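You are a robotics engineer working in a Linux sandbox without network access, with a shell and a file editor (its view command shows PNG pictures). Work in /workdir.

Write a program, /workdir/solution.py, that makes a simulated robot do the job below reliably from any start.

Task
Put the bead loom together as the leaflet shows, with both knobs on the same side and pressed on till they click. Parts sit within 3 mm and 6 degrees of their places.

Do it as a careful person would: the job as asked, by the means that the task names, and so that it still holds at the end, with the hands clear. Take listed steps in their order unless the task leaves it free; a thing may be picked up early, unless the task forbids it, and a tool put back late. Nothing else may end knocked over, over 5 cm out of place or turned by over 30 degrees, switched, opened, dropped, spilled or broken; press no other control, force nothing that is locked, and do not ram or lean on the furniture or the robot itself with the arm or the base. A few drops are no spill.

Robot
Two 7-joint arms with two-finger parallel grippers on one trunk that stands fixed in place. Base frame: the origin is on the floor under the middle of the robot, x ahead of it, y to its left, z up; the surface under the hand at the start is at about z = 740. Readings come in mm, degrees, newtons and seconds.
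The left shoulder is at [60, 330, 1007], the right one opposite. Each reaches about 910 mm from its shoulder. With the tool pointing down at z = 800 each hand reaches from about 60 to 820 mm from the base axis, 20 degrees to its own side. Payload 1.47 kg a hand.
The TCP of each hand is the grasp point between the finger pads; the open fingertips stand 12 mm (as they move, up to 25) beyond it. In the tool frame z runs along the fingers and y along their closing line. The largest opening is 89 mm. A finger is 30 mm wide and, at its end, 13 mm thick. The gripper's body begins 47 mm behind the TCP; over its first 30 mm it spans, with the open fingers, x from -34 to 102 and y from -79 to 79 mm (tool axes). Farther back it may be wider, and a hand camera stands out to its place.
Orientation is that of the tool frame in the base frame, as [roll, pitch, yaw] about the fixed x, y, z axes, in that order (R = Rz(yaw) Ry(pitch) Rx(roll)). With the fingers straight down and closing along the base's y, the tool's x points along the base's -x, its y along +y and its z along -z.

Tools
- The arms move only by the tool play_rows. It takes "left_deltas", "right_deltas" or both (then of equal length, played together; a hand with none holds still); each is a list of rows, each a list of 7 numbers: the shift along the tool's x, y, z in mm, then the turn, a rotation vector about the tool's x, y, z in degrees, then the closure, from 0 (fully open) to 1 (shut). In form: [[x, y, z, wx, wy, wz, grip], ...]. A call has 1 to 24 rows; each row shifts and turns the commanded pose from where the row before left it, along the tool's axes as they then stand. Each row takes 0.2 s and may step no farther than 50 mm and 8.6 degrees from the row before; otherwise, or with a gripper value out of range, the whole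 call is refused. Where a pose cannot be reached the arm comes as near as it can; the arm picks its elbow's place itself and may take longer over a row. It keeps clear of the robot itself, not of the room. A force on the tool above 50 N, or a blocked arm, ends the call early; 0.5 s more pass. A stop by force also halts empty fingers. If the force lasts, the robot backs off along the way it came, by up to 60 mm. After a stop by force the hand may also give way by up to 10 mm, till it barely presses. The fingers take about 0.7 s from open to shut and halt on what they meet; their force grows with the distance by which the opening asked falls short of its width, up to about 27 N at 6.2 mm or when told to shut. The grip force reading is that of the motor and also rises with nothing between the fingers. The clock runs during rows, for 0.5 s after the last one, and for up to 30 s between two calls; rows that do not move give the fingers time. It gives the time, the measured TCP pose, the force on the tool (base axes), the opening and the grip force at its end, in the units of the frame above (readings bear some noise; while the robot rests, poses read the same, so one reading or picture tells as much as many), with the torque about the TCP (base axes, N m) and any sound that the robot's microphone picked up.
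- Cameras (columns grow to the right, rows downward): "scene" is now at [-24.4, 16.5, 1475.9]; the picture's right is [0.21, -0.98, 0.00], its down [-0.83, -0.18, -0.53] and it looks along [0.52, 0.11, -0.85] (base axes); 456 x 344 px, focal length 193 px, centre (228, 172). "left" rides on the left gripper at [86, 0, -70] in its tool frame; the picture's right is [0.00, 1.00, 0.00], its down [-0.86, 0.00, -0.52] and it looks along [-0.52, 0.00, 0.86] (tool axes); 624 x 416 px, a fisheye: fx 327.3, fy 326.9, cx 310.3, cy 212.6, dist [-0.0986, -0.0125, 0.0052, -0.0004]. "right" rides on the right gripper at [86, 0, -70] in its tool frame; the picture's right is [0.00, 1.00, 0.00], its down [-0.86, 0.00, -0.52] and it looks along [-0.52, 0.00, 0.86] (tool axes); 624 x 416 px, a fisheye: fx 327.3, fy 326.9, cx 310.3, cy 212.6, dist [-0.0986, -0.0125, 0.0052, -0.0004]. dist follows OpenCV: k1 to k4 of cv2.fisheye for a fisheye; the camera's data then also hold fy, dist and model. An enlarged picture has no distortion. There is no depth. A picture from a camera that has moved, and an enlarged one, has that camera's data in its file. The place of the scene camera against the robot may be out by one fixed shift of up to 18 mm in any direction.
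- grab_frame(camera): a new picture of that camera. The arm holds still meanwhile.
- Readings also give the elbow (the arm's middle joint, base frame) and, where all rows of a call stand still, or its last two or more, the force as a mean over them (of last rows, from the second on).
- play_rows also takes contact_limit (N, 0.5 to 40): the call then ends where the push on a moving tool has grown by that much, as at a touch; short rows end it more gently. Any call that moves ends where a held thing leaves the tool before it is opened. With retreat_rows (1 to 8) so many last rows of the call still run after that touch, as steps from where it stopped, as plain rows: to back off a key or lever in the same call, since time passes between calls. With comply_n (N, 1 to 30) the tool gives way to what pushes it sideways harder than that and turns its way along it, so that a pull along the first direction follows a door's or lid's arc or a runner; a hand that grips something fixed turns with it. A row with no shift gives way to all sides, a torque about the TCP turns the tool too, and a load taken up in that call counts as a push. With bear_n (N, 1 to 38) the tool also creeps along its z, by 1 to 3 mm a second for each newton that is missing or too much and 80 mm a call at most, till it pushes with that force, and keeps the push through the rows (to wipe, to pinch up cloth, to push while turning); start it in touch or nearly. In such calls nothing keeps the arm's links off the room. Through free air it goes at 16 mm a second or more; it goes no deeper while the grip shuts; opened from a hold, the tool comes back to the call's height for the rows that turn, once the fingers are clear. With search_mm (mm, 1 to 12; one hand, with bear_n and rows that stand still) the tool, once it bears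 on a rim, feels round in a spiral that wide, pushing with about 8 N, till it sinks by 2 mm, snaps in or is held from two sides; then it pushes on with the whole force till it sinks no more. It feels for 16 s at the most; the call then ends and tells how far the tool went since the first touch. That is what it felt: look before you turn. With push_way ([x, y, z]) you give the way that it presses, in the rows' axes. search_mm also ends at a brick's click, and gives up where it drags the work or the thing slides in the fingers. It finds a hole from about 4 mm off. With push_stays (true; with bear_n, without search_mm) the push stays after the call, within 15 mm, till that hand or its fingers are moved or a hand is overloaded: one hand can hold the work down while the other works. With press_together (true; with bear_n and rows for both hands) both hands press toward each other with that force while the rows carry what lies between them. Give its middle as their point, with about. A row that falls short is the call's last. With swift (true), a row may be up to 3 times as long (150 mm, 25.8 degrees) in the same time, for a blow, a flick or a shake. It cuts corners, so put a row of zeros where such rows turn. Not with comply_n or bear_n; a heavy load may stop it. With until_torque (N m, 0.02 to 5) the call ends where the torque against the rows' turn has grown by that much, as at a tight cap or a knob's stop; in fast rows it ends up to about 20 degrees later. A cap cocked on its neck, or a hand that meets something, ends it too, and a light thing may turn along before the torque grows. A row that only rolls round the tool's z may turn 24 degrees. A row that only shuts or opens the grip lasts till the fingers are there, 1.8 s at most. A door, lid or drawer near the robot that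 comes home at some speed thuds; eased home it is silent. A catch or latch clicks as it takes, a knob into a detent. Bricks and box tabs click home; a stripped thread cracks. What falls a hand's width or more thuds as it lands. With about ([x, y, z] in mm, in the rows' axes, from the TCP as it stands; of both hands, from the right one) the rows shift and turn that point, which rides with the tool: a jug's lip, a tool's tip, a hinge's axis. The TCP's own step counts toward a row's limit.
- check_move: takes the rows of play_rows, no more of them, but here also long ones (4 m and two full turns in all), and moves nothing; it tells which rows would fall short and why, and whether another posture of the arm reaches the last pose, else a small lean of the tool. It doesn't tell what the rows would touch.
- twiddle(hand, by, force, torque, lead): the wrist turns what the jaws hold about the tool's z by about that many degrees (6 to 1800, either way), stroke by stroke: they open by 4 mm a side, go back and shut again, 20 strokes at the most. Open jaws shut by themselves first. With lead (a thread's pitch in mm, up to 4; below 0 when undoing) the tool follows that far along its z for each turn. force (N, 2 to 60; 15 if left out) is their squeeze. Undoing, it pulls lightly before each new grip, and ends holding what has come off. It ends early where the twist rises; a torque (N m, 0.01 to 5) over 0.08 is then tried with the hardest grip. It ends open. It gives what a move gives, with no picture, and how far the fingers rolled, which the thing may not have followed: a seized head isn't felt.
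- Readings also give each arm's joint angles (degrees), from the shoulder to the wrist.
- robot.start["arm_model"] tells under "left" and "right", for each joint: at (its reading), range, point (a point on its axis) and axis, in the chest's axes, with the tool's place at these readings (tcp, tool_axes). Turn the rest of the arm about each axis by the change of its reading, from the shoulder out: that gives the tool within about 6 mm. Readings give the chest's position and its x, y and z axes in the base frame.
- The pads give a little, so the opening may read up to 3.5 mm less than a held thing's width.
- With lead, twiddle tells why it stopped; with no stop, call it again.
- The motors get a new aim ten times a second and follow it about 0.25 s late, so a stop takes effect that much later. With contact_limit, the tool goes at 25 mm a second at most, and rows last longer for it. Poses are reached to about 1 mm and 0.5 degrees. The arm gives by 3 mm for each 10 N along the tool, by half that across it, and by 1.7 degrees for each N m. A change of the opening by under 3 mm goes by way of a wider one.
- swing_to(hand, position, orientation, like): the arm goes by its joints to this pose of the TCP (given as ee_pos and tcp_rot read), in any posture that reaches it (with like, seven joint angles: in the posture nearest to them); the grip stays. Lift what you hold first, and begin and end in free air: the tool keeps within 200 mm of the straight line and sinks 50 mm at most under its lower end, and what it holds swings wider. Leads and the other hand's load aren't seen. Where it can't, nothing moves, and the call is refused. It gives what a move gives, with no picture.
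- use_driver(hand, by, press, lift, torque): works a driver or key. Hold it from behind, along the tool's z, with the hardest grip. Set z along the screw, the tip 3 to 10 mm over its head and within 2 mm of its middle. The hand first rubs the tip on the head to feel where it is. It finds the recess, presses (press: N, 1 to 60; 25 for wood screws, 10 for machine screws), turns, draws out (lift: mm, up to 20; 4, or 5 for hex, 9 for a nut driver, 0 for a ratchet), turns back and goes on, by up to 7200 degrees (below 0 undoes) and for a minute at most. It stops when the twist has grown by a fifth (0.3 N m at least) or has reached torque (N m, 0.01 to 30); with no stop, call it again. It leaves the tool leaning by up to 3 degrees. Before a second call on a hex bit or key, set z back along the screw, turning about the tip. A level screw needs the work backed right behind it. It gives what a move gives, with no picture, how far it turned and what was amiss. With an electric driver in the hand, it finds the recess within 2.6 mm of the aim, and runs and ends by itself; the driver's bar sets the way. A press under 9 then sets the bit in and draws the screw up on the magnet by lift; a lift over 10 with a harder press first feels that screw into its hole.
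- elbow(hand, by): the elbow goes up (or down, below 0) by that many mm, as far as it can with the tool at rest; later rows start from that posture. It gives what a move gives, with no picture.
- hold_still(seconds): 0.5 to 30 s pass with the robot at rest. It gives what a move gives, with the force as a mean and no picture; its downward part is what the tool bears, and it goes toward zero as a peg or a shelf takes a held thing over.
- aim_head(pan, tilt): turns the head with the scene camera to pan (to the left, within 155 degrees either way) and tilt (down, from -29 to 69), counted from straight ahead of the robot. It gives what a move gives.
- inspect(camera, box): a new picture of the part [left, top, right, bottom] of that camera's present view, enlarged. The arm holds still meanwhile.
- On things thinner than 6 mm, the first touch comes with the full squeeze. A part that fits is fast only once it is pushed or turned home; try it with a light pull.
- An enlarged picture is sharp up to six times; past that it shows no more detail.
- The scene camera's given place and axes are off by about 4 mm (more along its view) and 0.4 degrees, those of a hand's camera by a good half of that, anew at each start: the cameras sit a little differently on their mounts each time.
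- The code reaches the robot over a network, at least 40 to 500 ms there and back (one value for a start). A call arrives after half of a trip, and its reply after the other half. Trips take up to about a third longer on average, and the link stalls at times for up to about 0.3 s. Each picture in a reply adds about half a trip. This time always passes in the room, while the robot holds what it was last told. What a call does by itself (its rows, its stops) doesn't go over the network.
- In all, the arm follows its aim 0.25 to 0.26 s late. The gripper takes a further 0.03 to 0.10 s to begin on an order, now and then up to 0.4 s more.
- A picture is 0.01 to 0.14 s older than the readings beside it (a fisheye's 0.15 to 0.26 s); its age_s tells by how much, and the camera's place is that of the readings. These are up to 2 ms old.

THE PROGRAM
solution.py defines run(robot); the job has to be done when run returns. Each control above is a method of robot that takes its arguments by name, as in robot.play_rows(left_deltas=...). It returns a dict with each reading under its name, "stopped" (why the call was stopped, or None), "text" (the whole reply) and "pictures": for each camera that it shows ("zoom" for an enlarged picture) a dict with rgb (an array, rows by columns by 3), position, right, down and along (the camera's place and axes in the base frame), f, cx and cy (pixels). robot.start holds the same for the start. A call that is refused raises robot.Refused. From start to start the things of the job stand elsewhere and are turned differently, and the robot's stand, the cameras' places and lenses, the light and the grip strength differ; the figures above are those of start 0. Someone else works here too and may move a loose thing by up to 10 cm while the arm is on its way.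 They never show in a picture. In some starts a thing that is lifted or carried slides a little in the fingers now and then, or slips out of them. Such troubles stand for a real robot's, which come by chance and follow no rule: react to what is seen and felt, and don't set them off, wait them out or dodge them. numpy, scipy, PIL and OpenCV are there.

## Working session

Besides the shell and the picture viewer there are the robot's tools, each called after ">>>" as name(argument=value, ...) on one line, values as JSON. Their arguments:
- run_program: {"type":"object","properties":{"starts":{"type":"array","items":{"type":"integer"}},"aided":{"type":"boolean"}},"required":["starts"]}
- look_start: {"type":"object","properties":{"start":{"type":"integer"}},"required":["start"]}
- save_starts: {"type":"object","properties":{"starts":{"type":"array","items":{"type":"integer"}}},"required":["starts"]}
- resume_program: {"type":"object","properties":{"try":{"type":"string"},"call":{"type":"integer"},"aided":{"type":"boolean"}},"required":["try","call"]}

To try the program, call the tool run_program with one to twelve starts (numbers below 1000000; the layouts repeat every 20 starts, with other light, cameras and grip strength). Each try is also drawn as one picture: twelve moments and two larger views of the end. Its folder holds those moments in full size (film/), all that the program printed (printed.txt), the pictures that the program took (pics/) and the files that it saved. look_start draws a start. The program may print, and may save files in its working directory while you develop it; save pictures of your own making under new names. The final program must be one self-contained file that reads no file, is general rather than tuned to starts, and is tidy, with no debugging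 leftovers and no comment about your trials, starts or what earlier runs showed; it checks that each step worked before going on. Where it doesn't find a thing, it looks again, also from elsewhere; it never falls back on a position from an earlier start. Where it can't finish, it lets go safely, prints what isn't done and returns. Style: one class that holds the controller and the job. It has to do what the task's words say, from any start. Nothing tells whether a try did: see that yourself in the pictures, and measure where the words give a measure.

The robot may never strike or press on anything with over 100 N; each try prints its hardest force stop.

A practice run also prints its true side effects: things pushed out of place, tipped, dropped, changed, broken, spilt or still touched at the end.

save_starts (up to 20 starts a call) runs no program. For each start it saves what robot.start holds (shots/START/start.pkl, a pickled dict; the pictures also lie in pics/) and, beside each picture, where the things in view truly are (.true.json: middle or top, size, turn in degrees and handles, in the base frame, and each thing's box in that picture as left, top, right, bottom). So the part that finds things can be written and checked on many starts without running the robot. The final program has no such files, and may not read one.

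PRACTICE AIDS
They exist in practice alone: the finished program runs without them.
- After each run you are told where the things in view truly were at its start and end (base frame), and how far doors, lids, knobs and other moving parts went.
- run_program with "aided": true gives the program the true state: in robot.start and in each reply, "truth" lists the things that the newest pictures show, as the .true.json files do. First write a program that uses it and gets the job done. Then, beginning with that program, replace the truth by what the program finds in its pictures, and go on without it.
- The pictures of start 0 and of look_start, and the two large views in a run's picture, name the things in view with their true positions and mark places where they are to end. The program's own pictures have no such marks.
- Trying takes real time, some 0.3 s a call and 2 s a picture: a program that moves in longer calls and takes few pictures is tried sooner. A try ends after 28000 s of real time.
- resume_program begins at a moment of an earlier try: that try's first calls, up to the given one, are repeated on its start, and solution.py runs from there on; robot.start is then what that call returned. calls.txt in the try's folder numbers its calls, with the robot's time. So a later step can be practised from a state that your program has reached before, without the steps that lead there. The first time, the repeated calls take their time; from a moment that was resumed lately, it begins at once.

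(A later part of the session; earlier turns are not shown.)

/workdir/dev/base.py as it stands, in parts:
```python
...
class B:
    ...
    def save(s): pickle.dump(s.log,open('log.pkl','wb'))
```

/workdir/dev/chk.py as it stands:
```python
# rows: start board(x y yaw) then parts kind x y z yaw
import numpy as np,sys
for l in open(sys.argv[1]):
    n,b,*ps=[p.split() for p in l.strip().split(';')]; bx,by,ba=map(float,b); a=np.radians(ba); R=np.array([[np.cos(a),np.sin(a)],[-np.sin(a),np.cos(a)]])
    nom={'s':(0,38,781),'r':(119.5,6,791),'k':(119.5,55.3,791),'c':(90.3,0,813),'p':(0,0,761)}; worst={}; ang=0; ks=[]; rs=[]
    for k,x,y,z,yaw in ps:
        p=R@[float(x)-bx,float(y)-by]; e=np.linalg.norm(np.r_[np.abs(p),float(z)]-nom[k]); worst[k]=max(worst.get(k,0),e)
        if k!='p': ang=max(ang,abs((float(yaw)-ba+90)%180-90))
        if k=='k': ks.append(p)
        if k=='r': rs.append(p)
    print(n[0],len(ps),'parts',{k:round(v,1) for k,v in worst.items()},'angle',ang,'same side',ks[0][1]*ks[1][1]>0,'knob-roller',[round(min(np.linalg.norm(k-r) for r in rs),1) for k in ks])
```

```bash
cd /workdir && python3 - <<'E'
from PIL import Image, ImageDraw
import glob
fs=sorted(glob.glob('runs/03[12]_*/film/11_*.png'))
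print(len(fs), Image.open(fs[0]).size, Image.open('runs/031_start103/film.png').size)
for k in range(2):
    W,H=480,360
    M=Image.new('RGB',(W*4,H*3))
    for i,f in enumerate(fs[k*12:k*12+12]):
        im=Image.open(f).convert('RGB').resize((W,H)); ImageDraw.Draw(im).text((5,5),f.split('/')[1],fill=(255,0,0)); M.paste(im,((i%4)*W,(i//4)*H))
    M.save(f'/tmp/mont{k}.png')
E
cat /tmp/e32.txt; python3 dev/chk.py /tmp/e31.txt; python3 dev/chk.py /tmp/e32.txt; ls shots | head -30; ls shots/0 shots/0/pics; head -c 2500 shots/0/pics/*scene*.true.json
```

```text
24 (640, 400) (1280, 1000)
112;442 -114 79;s 480 -122 781 -101;r 461 3 791 -101;c 425 -203 813 79;s 405 -107 781 -101;r 414 -231 791 -101;c 460 -26 813 -101;p 442 -114 761 0;k 412 12 791 79;k 366 -221 791 -101
113;309 -103 -103;s 346 -111 781 -103;r 287 -220 791 77;c 330 -15 813 -103;s 272 -95 781 -103;r 341 12 791 77;c 289 -191 813 -103;p 310 -103 761 0;k 389 1 791 -103;k 336 -231 791 -103
114;305 -139 -81;s 343 -133 781 -81;r 328 -255 791 99;c 319 -228 813 99;s 267 -144 781 -81;r 292 -20 791 99;c 292 -49 813 99;p 305 -139 761 0;k 341 -13 791 -81;k 377 -248 791 -81
115;422 -110 -86;s 384 -113 781 -86;r 408 8 791 -86;c 416 -20 813 -86;s 460 -108 781 -86;r 423 -230 791 -86;c 428 -200 813 94;p 422 -111 761 0;k 374 -233 791 94;k 359 5 791 94
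116;314 -32 -100;s 276 -26 781 -100;r 298 -151 791 80;c 298 -121 813 -100;s 351 -39 781 -100;r 340 84 791 80;c 330 56 813 80;p 314 -32 761 0;k 389 75 791 80;k 346 -160 791 -100
117;534 2 -91;s 496 3 781 -91;r 532 121 791 -92;c 531 -88 813 -91;s 572 1 781 -91;r 526 -117 791 -91;c 536 92 813 -91;p 534 2 761 0;k 477 -116 791 -91;k 482 123 791 -91
118;321 -39 -82;s 358 -34 781 -83;r 341 -156 791 98;c 333 -128 813 -82;s 283 -44 781 98;r 310 80 791 98;c 309 50 813 -82;p 321 -39 761 0;k 390 -150 791 -82;k 359 86 791 98
119;319 29 -93;s 357 27 781 -93;r 317 -90 791 87;c 313 -61 813 -93;s 281 31 781 -93;r 331 148 791 87;c 325 119 813 -93;p 319 30 761 0;k 381 145 791 -93;k 367 -92 791 87
132;442 -113 79;s 479 -121 781 -101;r 460 5 791 -102;c 424 -201 813 79;s 404 -106 781 -101;r 414 -229 791 -101;c 460 -25 813 -101;p 442 -113 761 0;k 412 14 791 78;k 365 -219 791 -101
133;313 -103 -102;s 350 -110 781 -102;r 342 13 791 78;c 332 -14 813 -102;s 276 -95 781 -102;r 293 -220 791 78;c 294 -190 813 -102;p 313 -103 761 0;k 390 3 791 -102;k 342 -230 791 -102
134;305 -141 -80;s 343 -134 781 -80;r 290 -23 791 100;c 321 -229 813 100;s 268 -147 781 -80;r 330 -257 791 100;c 290 -52 813 100;p 305 -141 761 0;k 339 -15 791 -80;k 379 -248 791 -80
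135;423 -111 -87;s 385 -113 781 -87;r 425 -230 791 -87;c 419 -22 813 -87;s 461 -109 781 -87;r 411 8 791 -87;c 429 -201 813 93;p 422 -111 761 0;k 376 -233 791 93;k 362 5 791 93
100 9 parts {'s': np.float64(1.0), 'r': np.float64(0.7), 'c': np.float64(1.3), 'p': np.float64(1.0), 'k': np.float64(0.7)} angle 0 same side True knob-roller [np.float64(48.8), np.float64(48.8)]
101 9 parts {'s': np.float64(1.2), 'r': np.float64(1.0), 'c': np.float64(1.2), 'p': np.float64(1.0), 'k': np.float64(1.2)} angle 1.0 same side True knob-roller [np.float64(49.0), np.float64(49.0)]
102 9 parts {'s': np.float64(1.2), 'r': np.float64(1.0), 'c': np.float64(1.5), 'p': 0, 'k': np.float64(1.1)} angle 0 same side True knob-roller [np.float64(48.7), np.float64(49.8)]
103 9 parts {'s': np.float64(1.2), 'r': np.float64(1.2), 'c': np.float64(1.2), 'p': 0, 'k': np.float64(1.4)} angle 1.0 same side True knob-roller [np.float64(49.6), np.float64(48.7)]
104 9 parts {'s': np.float64(0.8), 'r': np.float64(1.8), 'c': np.float64(0.7), 'p': 0, 'k': np.float64(1.5)} angle 0 same side True knob-roller [np.float64(49.5), np.float64(49.5)]
105 9 parts {'s': np.float64(1.0), 'r': np.float64(2.1), 'c': np.float64(0.3), 'p': np.float64(1.0), 'k': np.float64(1.7)} angle 1.0 same side True knob-roller [np.float64(50.0), np.float64(49.0)]
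106 9 parts {'s': np.float64(0.2), 'r': np.float64(1.8), 'c': np.float64(0.9), 'p': np.float64(1.0), 'k': np.float64(1.6)} angle 1.0 same side True knob-roller [np.float64(49.2), np.float64(49.5)]
107 9 parts {'s': np.float64(1.1), 'r': np.float64(1.3), 'c': np.float64(1.7), 'p': 0, 'k': np.float64(1.5)} angle 0 same side True knob-roller [np.float64(49.1), np.float64(50.0)]
108 9 parts {'s': np.float64(0.2), 'r': np.float64(1.5), 'c': np.float64(1.0), 'p': 0, 'k': np.float64(1.8)} angle 0 same side True knob-roller [np.float64(49.4), np.float64(49.3)]
109 9 parts {'s': np.float64(0.5), 'r': np.float64(1.2), 'c': np.float64(0.3), 'p': np.float64(1.0), 'k': np.float64(0.2)} angle 0 same side True knob-roller [np.float64(50.2), np.float64(50.4)]
110 9 parts {'s': np.float64(0.7), 'r': np.float64(1.5), 'c': np.float64(0.7), 'p': np.float64(1.0), 'k': np.float64(1.5)} angle 0 same side True knob-roller [np.float64(50.1), np.float64(49.1)]
111 9 parts {'s': np.float64(1.1), 'r': np.float64(1.9), 'c': np.float64(1.6), 'p': 0, 'k': np.float64(1.7)} angle 0 same side True knob-roller [np.float64(49.5), np.float64(49.6)]
112 9 parts {'s': np.float64(1.0), 'r': np.float64(2.5), 'c': np.float64(1.0), 'p': 0, 'k': np.float64(2.4)} angle 0 same side True knob-roller [np.float64(49.8), np.float64(49.0)]
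113 9 parts {'s': np.float64(0.5), 'r': np.float64(1.2), 'c': np.float64(0.7), 'p': np.float64(1.0), 'k': np.float64(0.9)} angle 0 same side True knob-roller [np.float64(49.2), np.float64(50.2)]
114 9 parts {'s': np.float64(1.1), 'r': np.float64(2.0), 'c': np.float64(1.4), 'p': 0, 'k': np.float64(1.4)} angle 0 same side True knob-roller [np.float64(49.5), np.float64(49.5)]
115 9 parts {'s': np.float64(0.7), 'r': np.float64(1.4), 'c': np.float64(0.3), 'p': np.float64(1.0), 'k': np.float64(1.2)} angle 0 same side True knob-roller [np.float64(49.1), np.float64(49.1)]
116 9 parts {'s': np.float64(0.8), 'r': np.float64(1.2), 'c': np.float64(1.0), 'p': 0, 'k': np.float64(1.9)} angle 0 same side True knob-roller [np.float64(49.8), np.float64(48.8)]
117 9 parts {'s': np.float64(0.3), 'r': np.float64(2.0), 'c': np.float64(1.5), 'p': 0, 'k': np.float64(1.3)} angle 1.0 same side True knob-roller [np.float64(49.0), np.float64(50.0)]
118 9 parts {'s': np.float64(0.7), 'r': np.float64(2.6), 'c': np.float64(0.7), 'p': 0, 'k': np.float64(2.4)} angle 1.0 same side True knob-roller [np.float64(49.4), np.float64(49.4)]
119 9 parts {'s': np.float64(0.1), 'r': np.float64(1.9), 'c': np.float64(1.3), 'p': np.float64(1.0), 'k': np.float64(1.6)} angle 0 same side True knob-roller [np.float64(50.1), np.float64(50.0)]
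132 9 parts {'s': np.float64(0.8), 'r': np.float64(1.2), 'c': np.float64(1.0), 'p': 0, 'k': np.float64(1.7)} angle 1.0 same side True knob-roller [np.float64(48.8), np.float64(50.0)]
133 9 parts {'s': np.float64(0.9), 'r': np.float64(1.8), 'c': np.float64(1.3), 'p': 0, 'k': np.float64(2.0)} angle 0 same side True knob-roller [np.float64(49.0), np.float64(50.0)]
134 9 parts {'s': np.float64(0.7), 'r': np.float64(1.8), 'c': np.float64(1.0), 'p': 0, 'k': np.float64(1.6)} angle 0 same side True knob-roller [np.float64(49.6), np.float64(49.8)]
135 9 parts {'s': np.float64(0.1), 'r': np.float64(1.9), 'c': np.float64(1.4), 'p': np.float64(1.0), 'k': np.float64(2.0)} angle 0 same side True knob-roller [np.float64(49.1), np.float64(49.1)]
0
1
10
11
12
13
14
15
16
17
18
19
2
3
4
5
6
7
8
9
shots/0:
pics
start.pkl

shots/0/pics:
000_left.json
000_left.png
000_left.true.json
000_right.json
000_right.png
000_right.true.json
000_scene.json
000_scene.png
000_scene.true.json
{"time_s": 0.0, "things": [{"name": "loom board", "centre": [376.0, 11.0, 747.0], "size": [280.0, 108.0, 14.0], "yaw": -113.0, "tilt": 0, "foot_top_z": [740.0, 754.0], "box": [216, 160, 287, 214]}, {"name": "loom side", "centre": [565.0, 76.0, 778.0], "size": [272.0, 12.0, 74.0], "yaw": -93.0, "tilt": 0, "foot_top_z": [741.0, 814.0], "box": [215, 134, 274, 155]}, {"name": "warp roller", "centre": [479.0, -200.0, 761.0], "size": [22.0, 22.0, 105.0], "yaw": -93.0, "tilt": 90, "foot_top_z": [748.0, 774.0], "box": [300, 162, 306, 183]}, {"name": "warp comb", "centre": [537.0, 277.0, 755.0], "size": [12.0, 96.0, 29.0], "yaw": 25.0, "tilt": 0, "foot_top_z": [740.0, 769.0], "box": [190, 141, 211, 149]}, {"name": "loom side", "centre": [625.0, 73.0, 778.0], "size": [272.0, 12.0, 74.0], "yaw": -93.0, "tilt": 0, "foot_top_z":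 [741.0, 814.0], "box": [218, 125, 275, 145]}, {"name": "warp roller", "centre": [476.0, -260.0, 761.0], "size": [22.0, 22.0, 105.0], "yaw": -93.0, "tilt": 90, "foot_top_z": [748.0, 774.0], "box": [314, 165, 320, 186]}, {"name": "warp comb", "centre": [551.0, 388.0, 755.0], "size": [12.0, 96.0, 29.0], "yaw": -135.0, "tilt": 0, "foot_top_z": [740.0, 769.0], "box": [170, 133, 189, 145]}, {"name": "sealed bead pot", "centre": [377.0, 364.0, 757.0], "size": [48.0, 48.0, 34.0], "yaw": 39.0, "tilt": 0, "foot_top_z": [740.0, 774.0], "box": [165, 162, 177, 175]}, {"name": "roller knob", "centre": [514.0, -44.0, 749.0], "size": [32.0, 32.0, 18.0], "yaw": 174.0, "tilt": 0, "foot_top_z": [740.0, 758.0], "box": [263, 157, 271, 165]}, {"name": "roller knob", "centre": [611.0, -210.0, 749.0], "size": [32.0, 32.0, 18.0], "yaw": 148.0, "tilt": 0, "foot_top_z": [740.0, 758.0], "box": [300, 147, 308, 154]}, {"name": "roller cradle", "centre": [483.0, -229.0, 751.0], "size": [100.0, 94.0, 23.0], "yaw": -93.0, "tilt": 0, "foot_top_z": [740.0, 763.0], "box": [296, 162, 322, 187]}, {"name": "side rest", "centre": [595.0, 75.0, 752.0], "size": [108.0, 100.0, 24.0], "yaw": -93.0, "tilt": 0, "foot_top_z": [740.0, 764.0], "box": [231, 132, 256, 155]}]}
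```

View /workdir/runs/032_start112/film.png

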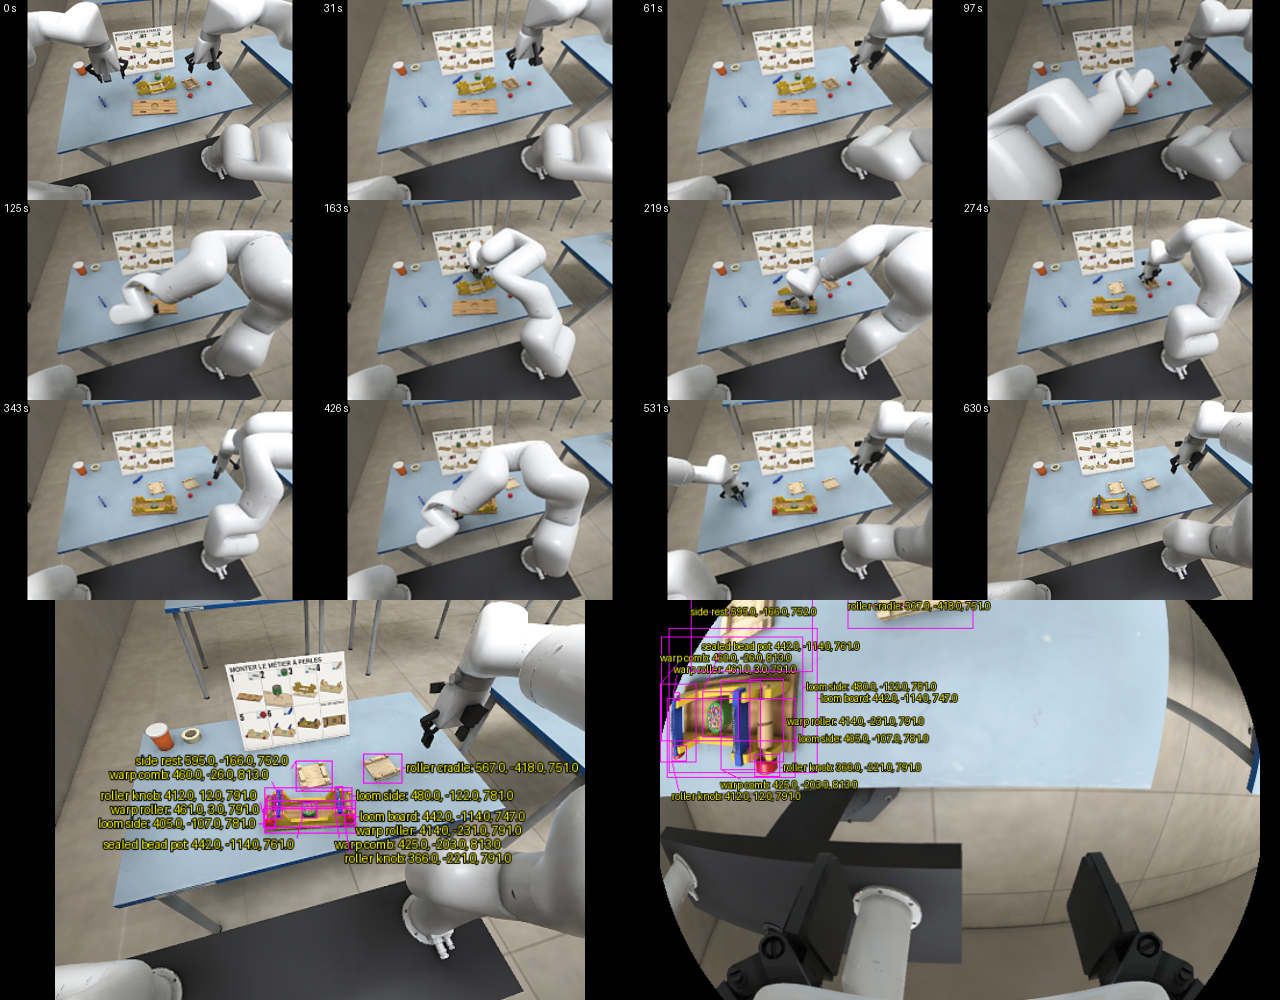

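View /tmp/mont0.png

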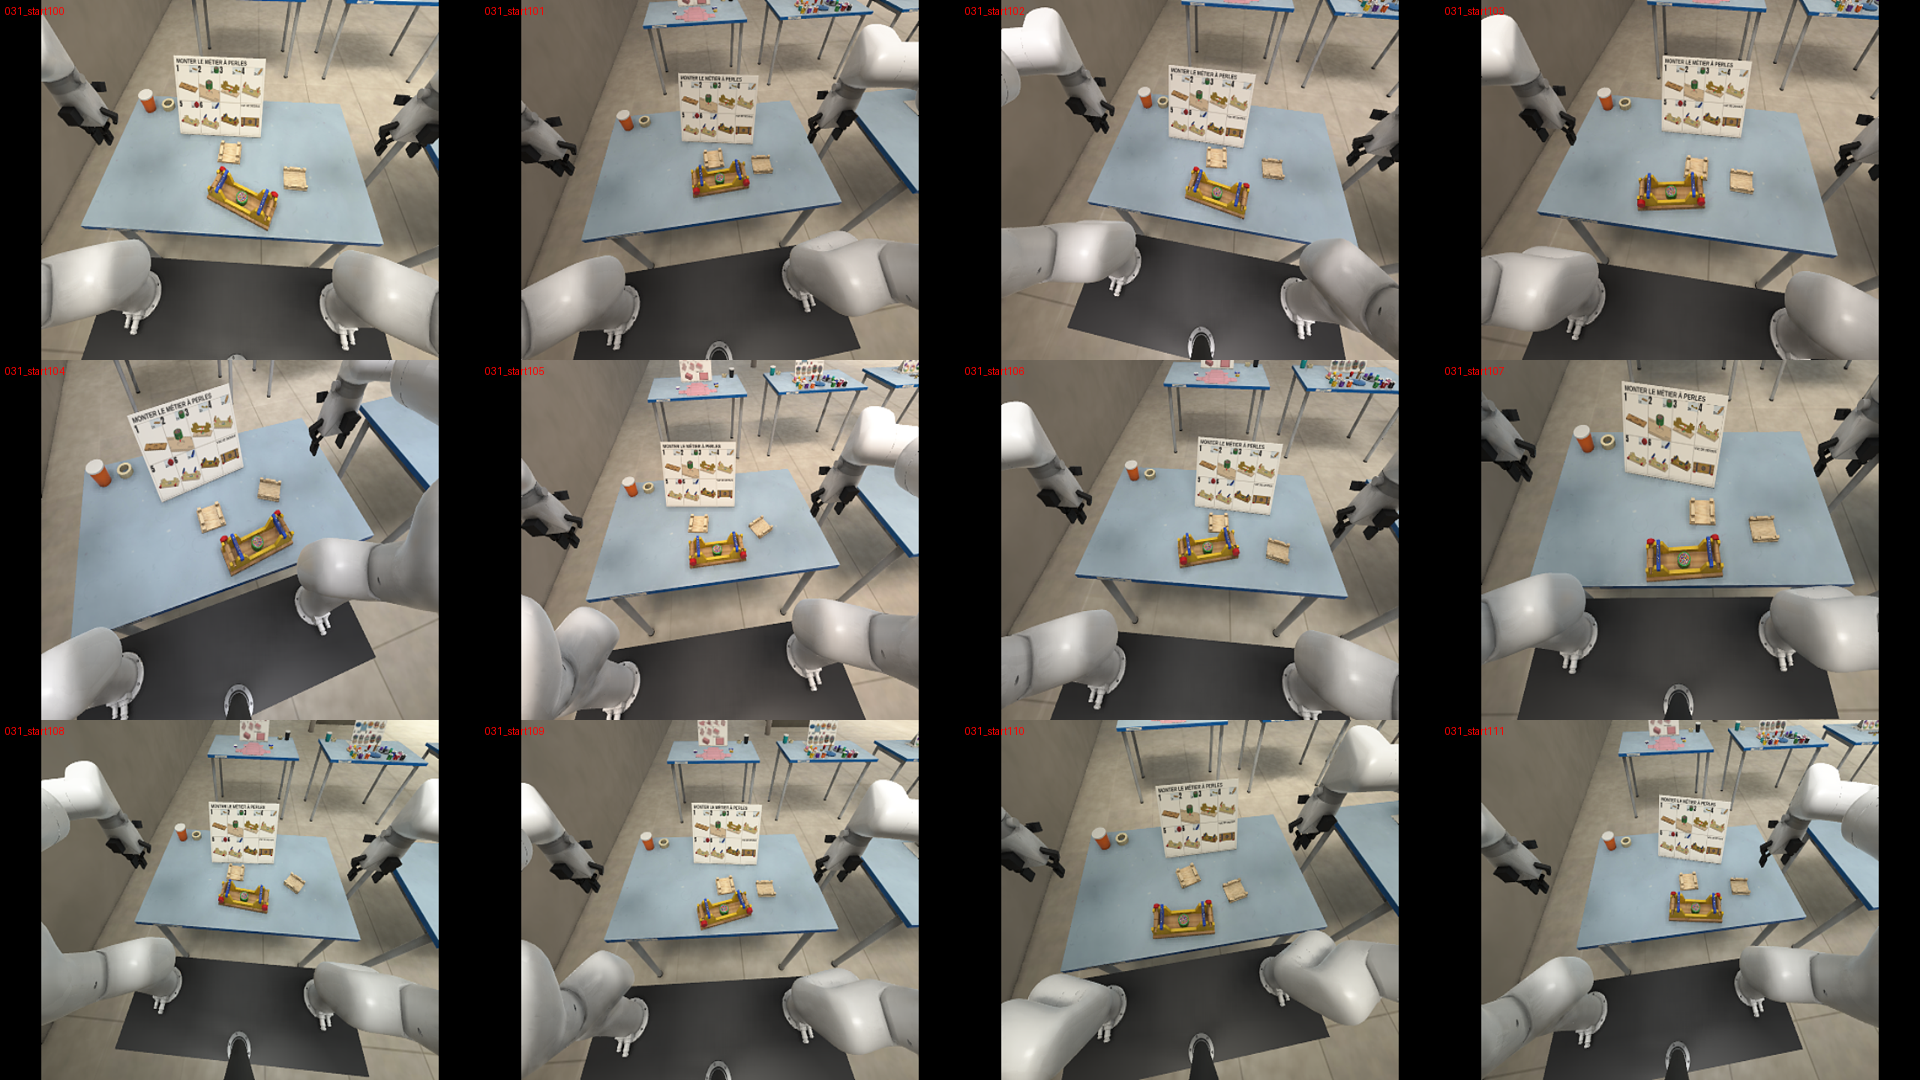

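View /tmp/mont1.png

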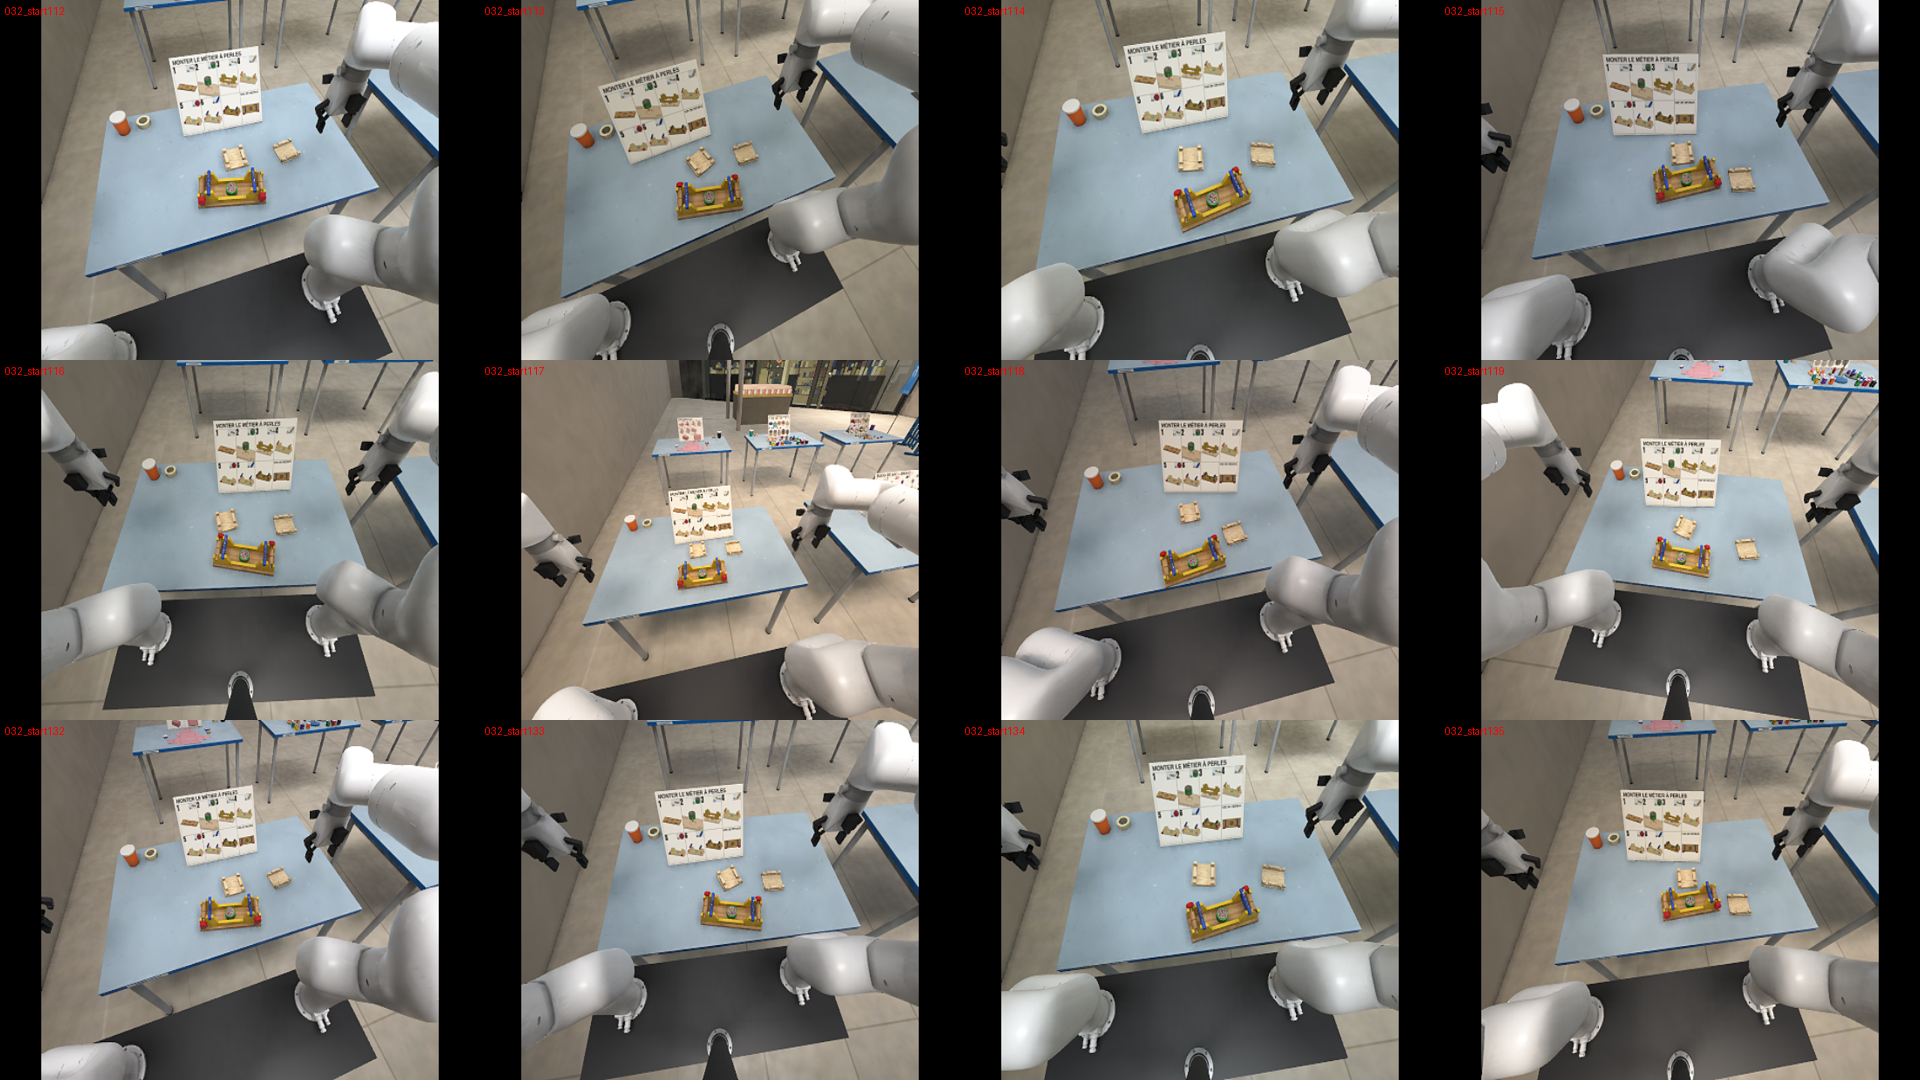

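```bash
cd /workdir && python3 - <<'E'
import numpy as np
out=[]
for f in ('/tmp/e31.txt','/tmp/e32.txt'):
  for l in open(f):
    n,b,*ps=[p.split() for p in l.strip().split(';')]; bx,by,ba=map(float,b); a=np.radians(ba); R=np.array([[np.cos(a),np.sin(a)],[-np.sin(a),np.cos(a)]])
    P={}
    for k,x,y,z,yaw in ps: P.setdefault(k,[]).append(R@[float(x)-bx,float(y)-by])
    sg=np.sign(P['k'][0][1])
    r=np.mean([p[1] for p in P['r']])*sg; k=np.mean([p[1] for p in P['k']])*sg; s=np.mean([p[1] for p in P['s']])*sg
    d=(P['r'][0][1]-P['r'][1][1])
    out.append((r,k,s)); print(n[0],'roller',round(r,1),'knob',round(k,1),'sides mid',round(s,1))
o=np.array(out); print(o.mean(0),o.std(0),o.min(0),o.max(0))
E
grep -n -i "roller" solution.py | head -60
```

```text
100 roller 6.0 knob 54.9 sides mid 0.9
101 roller 5.5 knob 54.5 sides mid -0.5
102 roller 5.9 knob 55.2 sides mid 0.4
103 roller 5.7 knob 54.8 sides mid 0.6
104 roller 5.0 knob 54.4 sides mid -0.6
105 roller 5.5 knob 55.0 sides mid -0.0
106 roller 5.2 knob 54.6 sides mid -0.0
107 roller 6.0 knob 55.6 sides mid 0.5
108 roller 4.5 knob 53.8 sides mid -0.0
109 roller 5.1 knob 55.4 sides mid 0.0
110 roller 5.1 knob 54.6 sides mid 0.0
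111 roller 4.9 knob 54.5 sides mid 0.4
112 roller 4.4 knob 53.8 sides mid -0.6
113 roller 5.1 knob 54.8 sides mid 0.0
114 roller 5.2 knob 54.7 sides mid 0.1
115 roller 6.6 knob 55.6 sides mid 0.0
116 roller 5.2 knob 54.5 sides mid -0.4
117 roller 5.0 knob 54.5 sides mid -0.0
118 roller 4.6 knob 54.0 sides mid -0.5
119 roller 5.0 knob 55.1 sides mid 0.0
132 roller 5.1 knob 54.5 sides mid 0.4
133 roller 4.5 knob 54.0 sides mid -0.1
134 roller 5.1 knob 54.8 sides mid 0.6
135 roller 5.0 knob 54.1 sides mid -0.0
[5.21534939e+00 5.46632046e+01 5.41316725e-02] [0.51640545 0.49387267 0.3860454 ] [ 4.41732233 53.83409218 -0.58621809] [ 6.5539228  55.64383068  0.92050485]
1:"""Puts the bead loom together in the leaflet's order: pot, sides, rollers, knobs, combs.
214:COUNTS = {"leaflet": 1, "cup": 1, "board": 1, "pot": 1, "side": 2, "knob": 2, "comb": 2, "roller": 2, "stand": 2}
215:HOOKING = {"comb": (8, 6), "roller": (19.5, 8)}
216:PARTS = ("pot", "side", "roller", "knob", "comb")
223:ROLLER_HALF = [(0, -46.5), (4, -46.5), (5, -45.5), (5, -31.3), (10.2, -31.3), (11, -30.5), (11, -1.2), (10, -1.2),
242:    "roller": shape([solid(ROLLER_HALF, None, turn(y=90))], 4.0,
339:    Rollers and combs fit closely between the loose sides, so one end goes in first and eases its side outwards.
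393:equip("roller", [turn(x=angle) for angle in SPINS], [(UPRIGHT, 22, lambda x, z: (z == 0) & (abs(x) < 30))])
487:    A roller on the board has the board's colour, and is only told where it hides the parts that stand there.
495:        if other is FORMS["board"] and form is FORMS["roller"]:
961:        form, others, twins = thing.form, self.others_than(thing), thing.kind == "roller"
999:            one = best_fit(views, form, pose, play, known, askew or kind == "roller", (5, 3, 1.5, 1))
1015:        hiding = [item for item in known if kind != "roller" or item[0] is not FORMS["stand"]]
1049:        """The sides stand in a rest and the rollers lie in a cradle, each midway between its two parts."""
1050:        for kind in ("side", "roller"):
1192:            roller = self.slot_pose(slot.host)
1193:            tower = shift(*(self.board.pose - roller)[:2, 3] * 0.37) @ roller @ shift(-38, 0, 8)
1557:        """Grips the side that a roller will be pushed against, near that roller, so that the loom stays put."""
1620:        """Lists the parts' places on the board in the leaflet's order, and the knobs' on their rollers."""
1623:        rollers = self.add_slots("roller", 22, [shift(119.5 * way, 0, 50.8) @ turn(z=90) for way in (1, -1)])
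1624:        self.add_slots("knob", 13, [shift(46) @ turn(y=90)] * 2, rollers)
1628:        """Turns the rollers' places so that the long pins point to the side where the knobs go on more easily."""
1632:                             for kind, weight in (("knob", 1), ("roller", 0.5))))
1633:            self.reverse_rollers()
1635:            self.reverse_rollers()
1637:    def reverse_rollers(self):
1639:            if slot.kind == "roller":
1684:        if slot.kind == "roller" and not any(roller.slot for roller in self.all_of("roller")):
```

```bash
cd /workdir && for d in runs/03[12]_*; do cmp -s $d/solution.py solution.py || echo "DIFFERS $d"; done; for d in runs/03[12]_*; do echo "== ${d#runs/}: $(tr '\n' '|' < $d/printed.txt | cut -c1-600)"; done; grep -nE "open\(|pickle|np\.load|imread|truth" solution.py; python3 -c "import ast;ast.parse(open('solution.py').read());print('parses')"
```

```text
== 031_start100: the pot is not where it was|All parts are in|
== 031_start101: the knob is not where it was|All parts are in|
== 031_start102: the knob is not where it was|the side lies otherwise than it seemed|the knob turned in the fingers|All parts are in|
== 031_start103: the pot does not go in|the pot turned in the fingers|the pot is not where it was|All parts are in|
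== 031_start104: the comb lies otherwise than it seemed|the left hand was stopped on its way: stopped in row 10 (left hand): the held thing left the tool; the commanded pose is now the measured one|All parts are in|
== 031_start105: the roller lies otherwise than it seemed|the comb is not where it was|there is no way to bring the comb to its place|All parts are in|
== 031_start106: All parts are in|
== 031_start107: All parts are in|
== 031_start108: All parts are in|
== 031_start109: the knob is not where it was|All parts are in|
== 031_start110: the left hand was stopped on its way: stopped in row 17 (left hand): the held thing left the tool; the commanded pose is now the measured one|All parts are in|
== 031_start111: the pot is not where it was|All parts are in|
== 032_start112: All parts are in|
== 032_start113: All parts are in|
== 032_start114: All parts are in|
== 032_start115: All parts are in|
== 032_start116: the pot turned in the fingers|All parts are in|
== 032_start117: the roller is not where it was|the knob turned in the fingers|the knob turned in the fingers|All parts are in|
== 032_start118: the knob is not where it was|All parts are in|
== 032_start119: the side lies otherwise than it seemed|the fingers met something at the side|All parts are in|
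== 032_start132: the pot is not where it was|All parts are in|
== 032_start133: the right hand was stopped on its way: stopped in row 8 (right hand): the held thing left the tool; the commanded pose is now the measured one|All parts are in|
== 032_start134: the loom cannot be steadied|All parts are in|
== 032_start135: the roller is not where it was|the roller is not where it was|All parts are in|
parses
```

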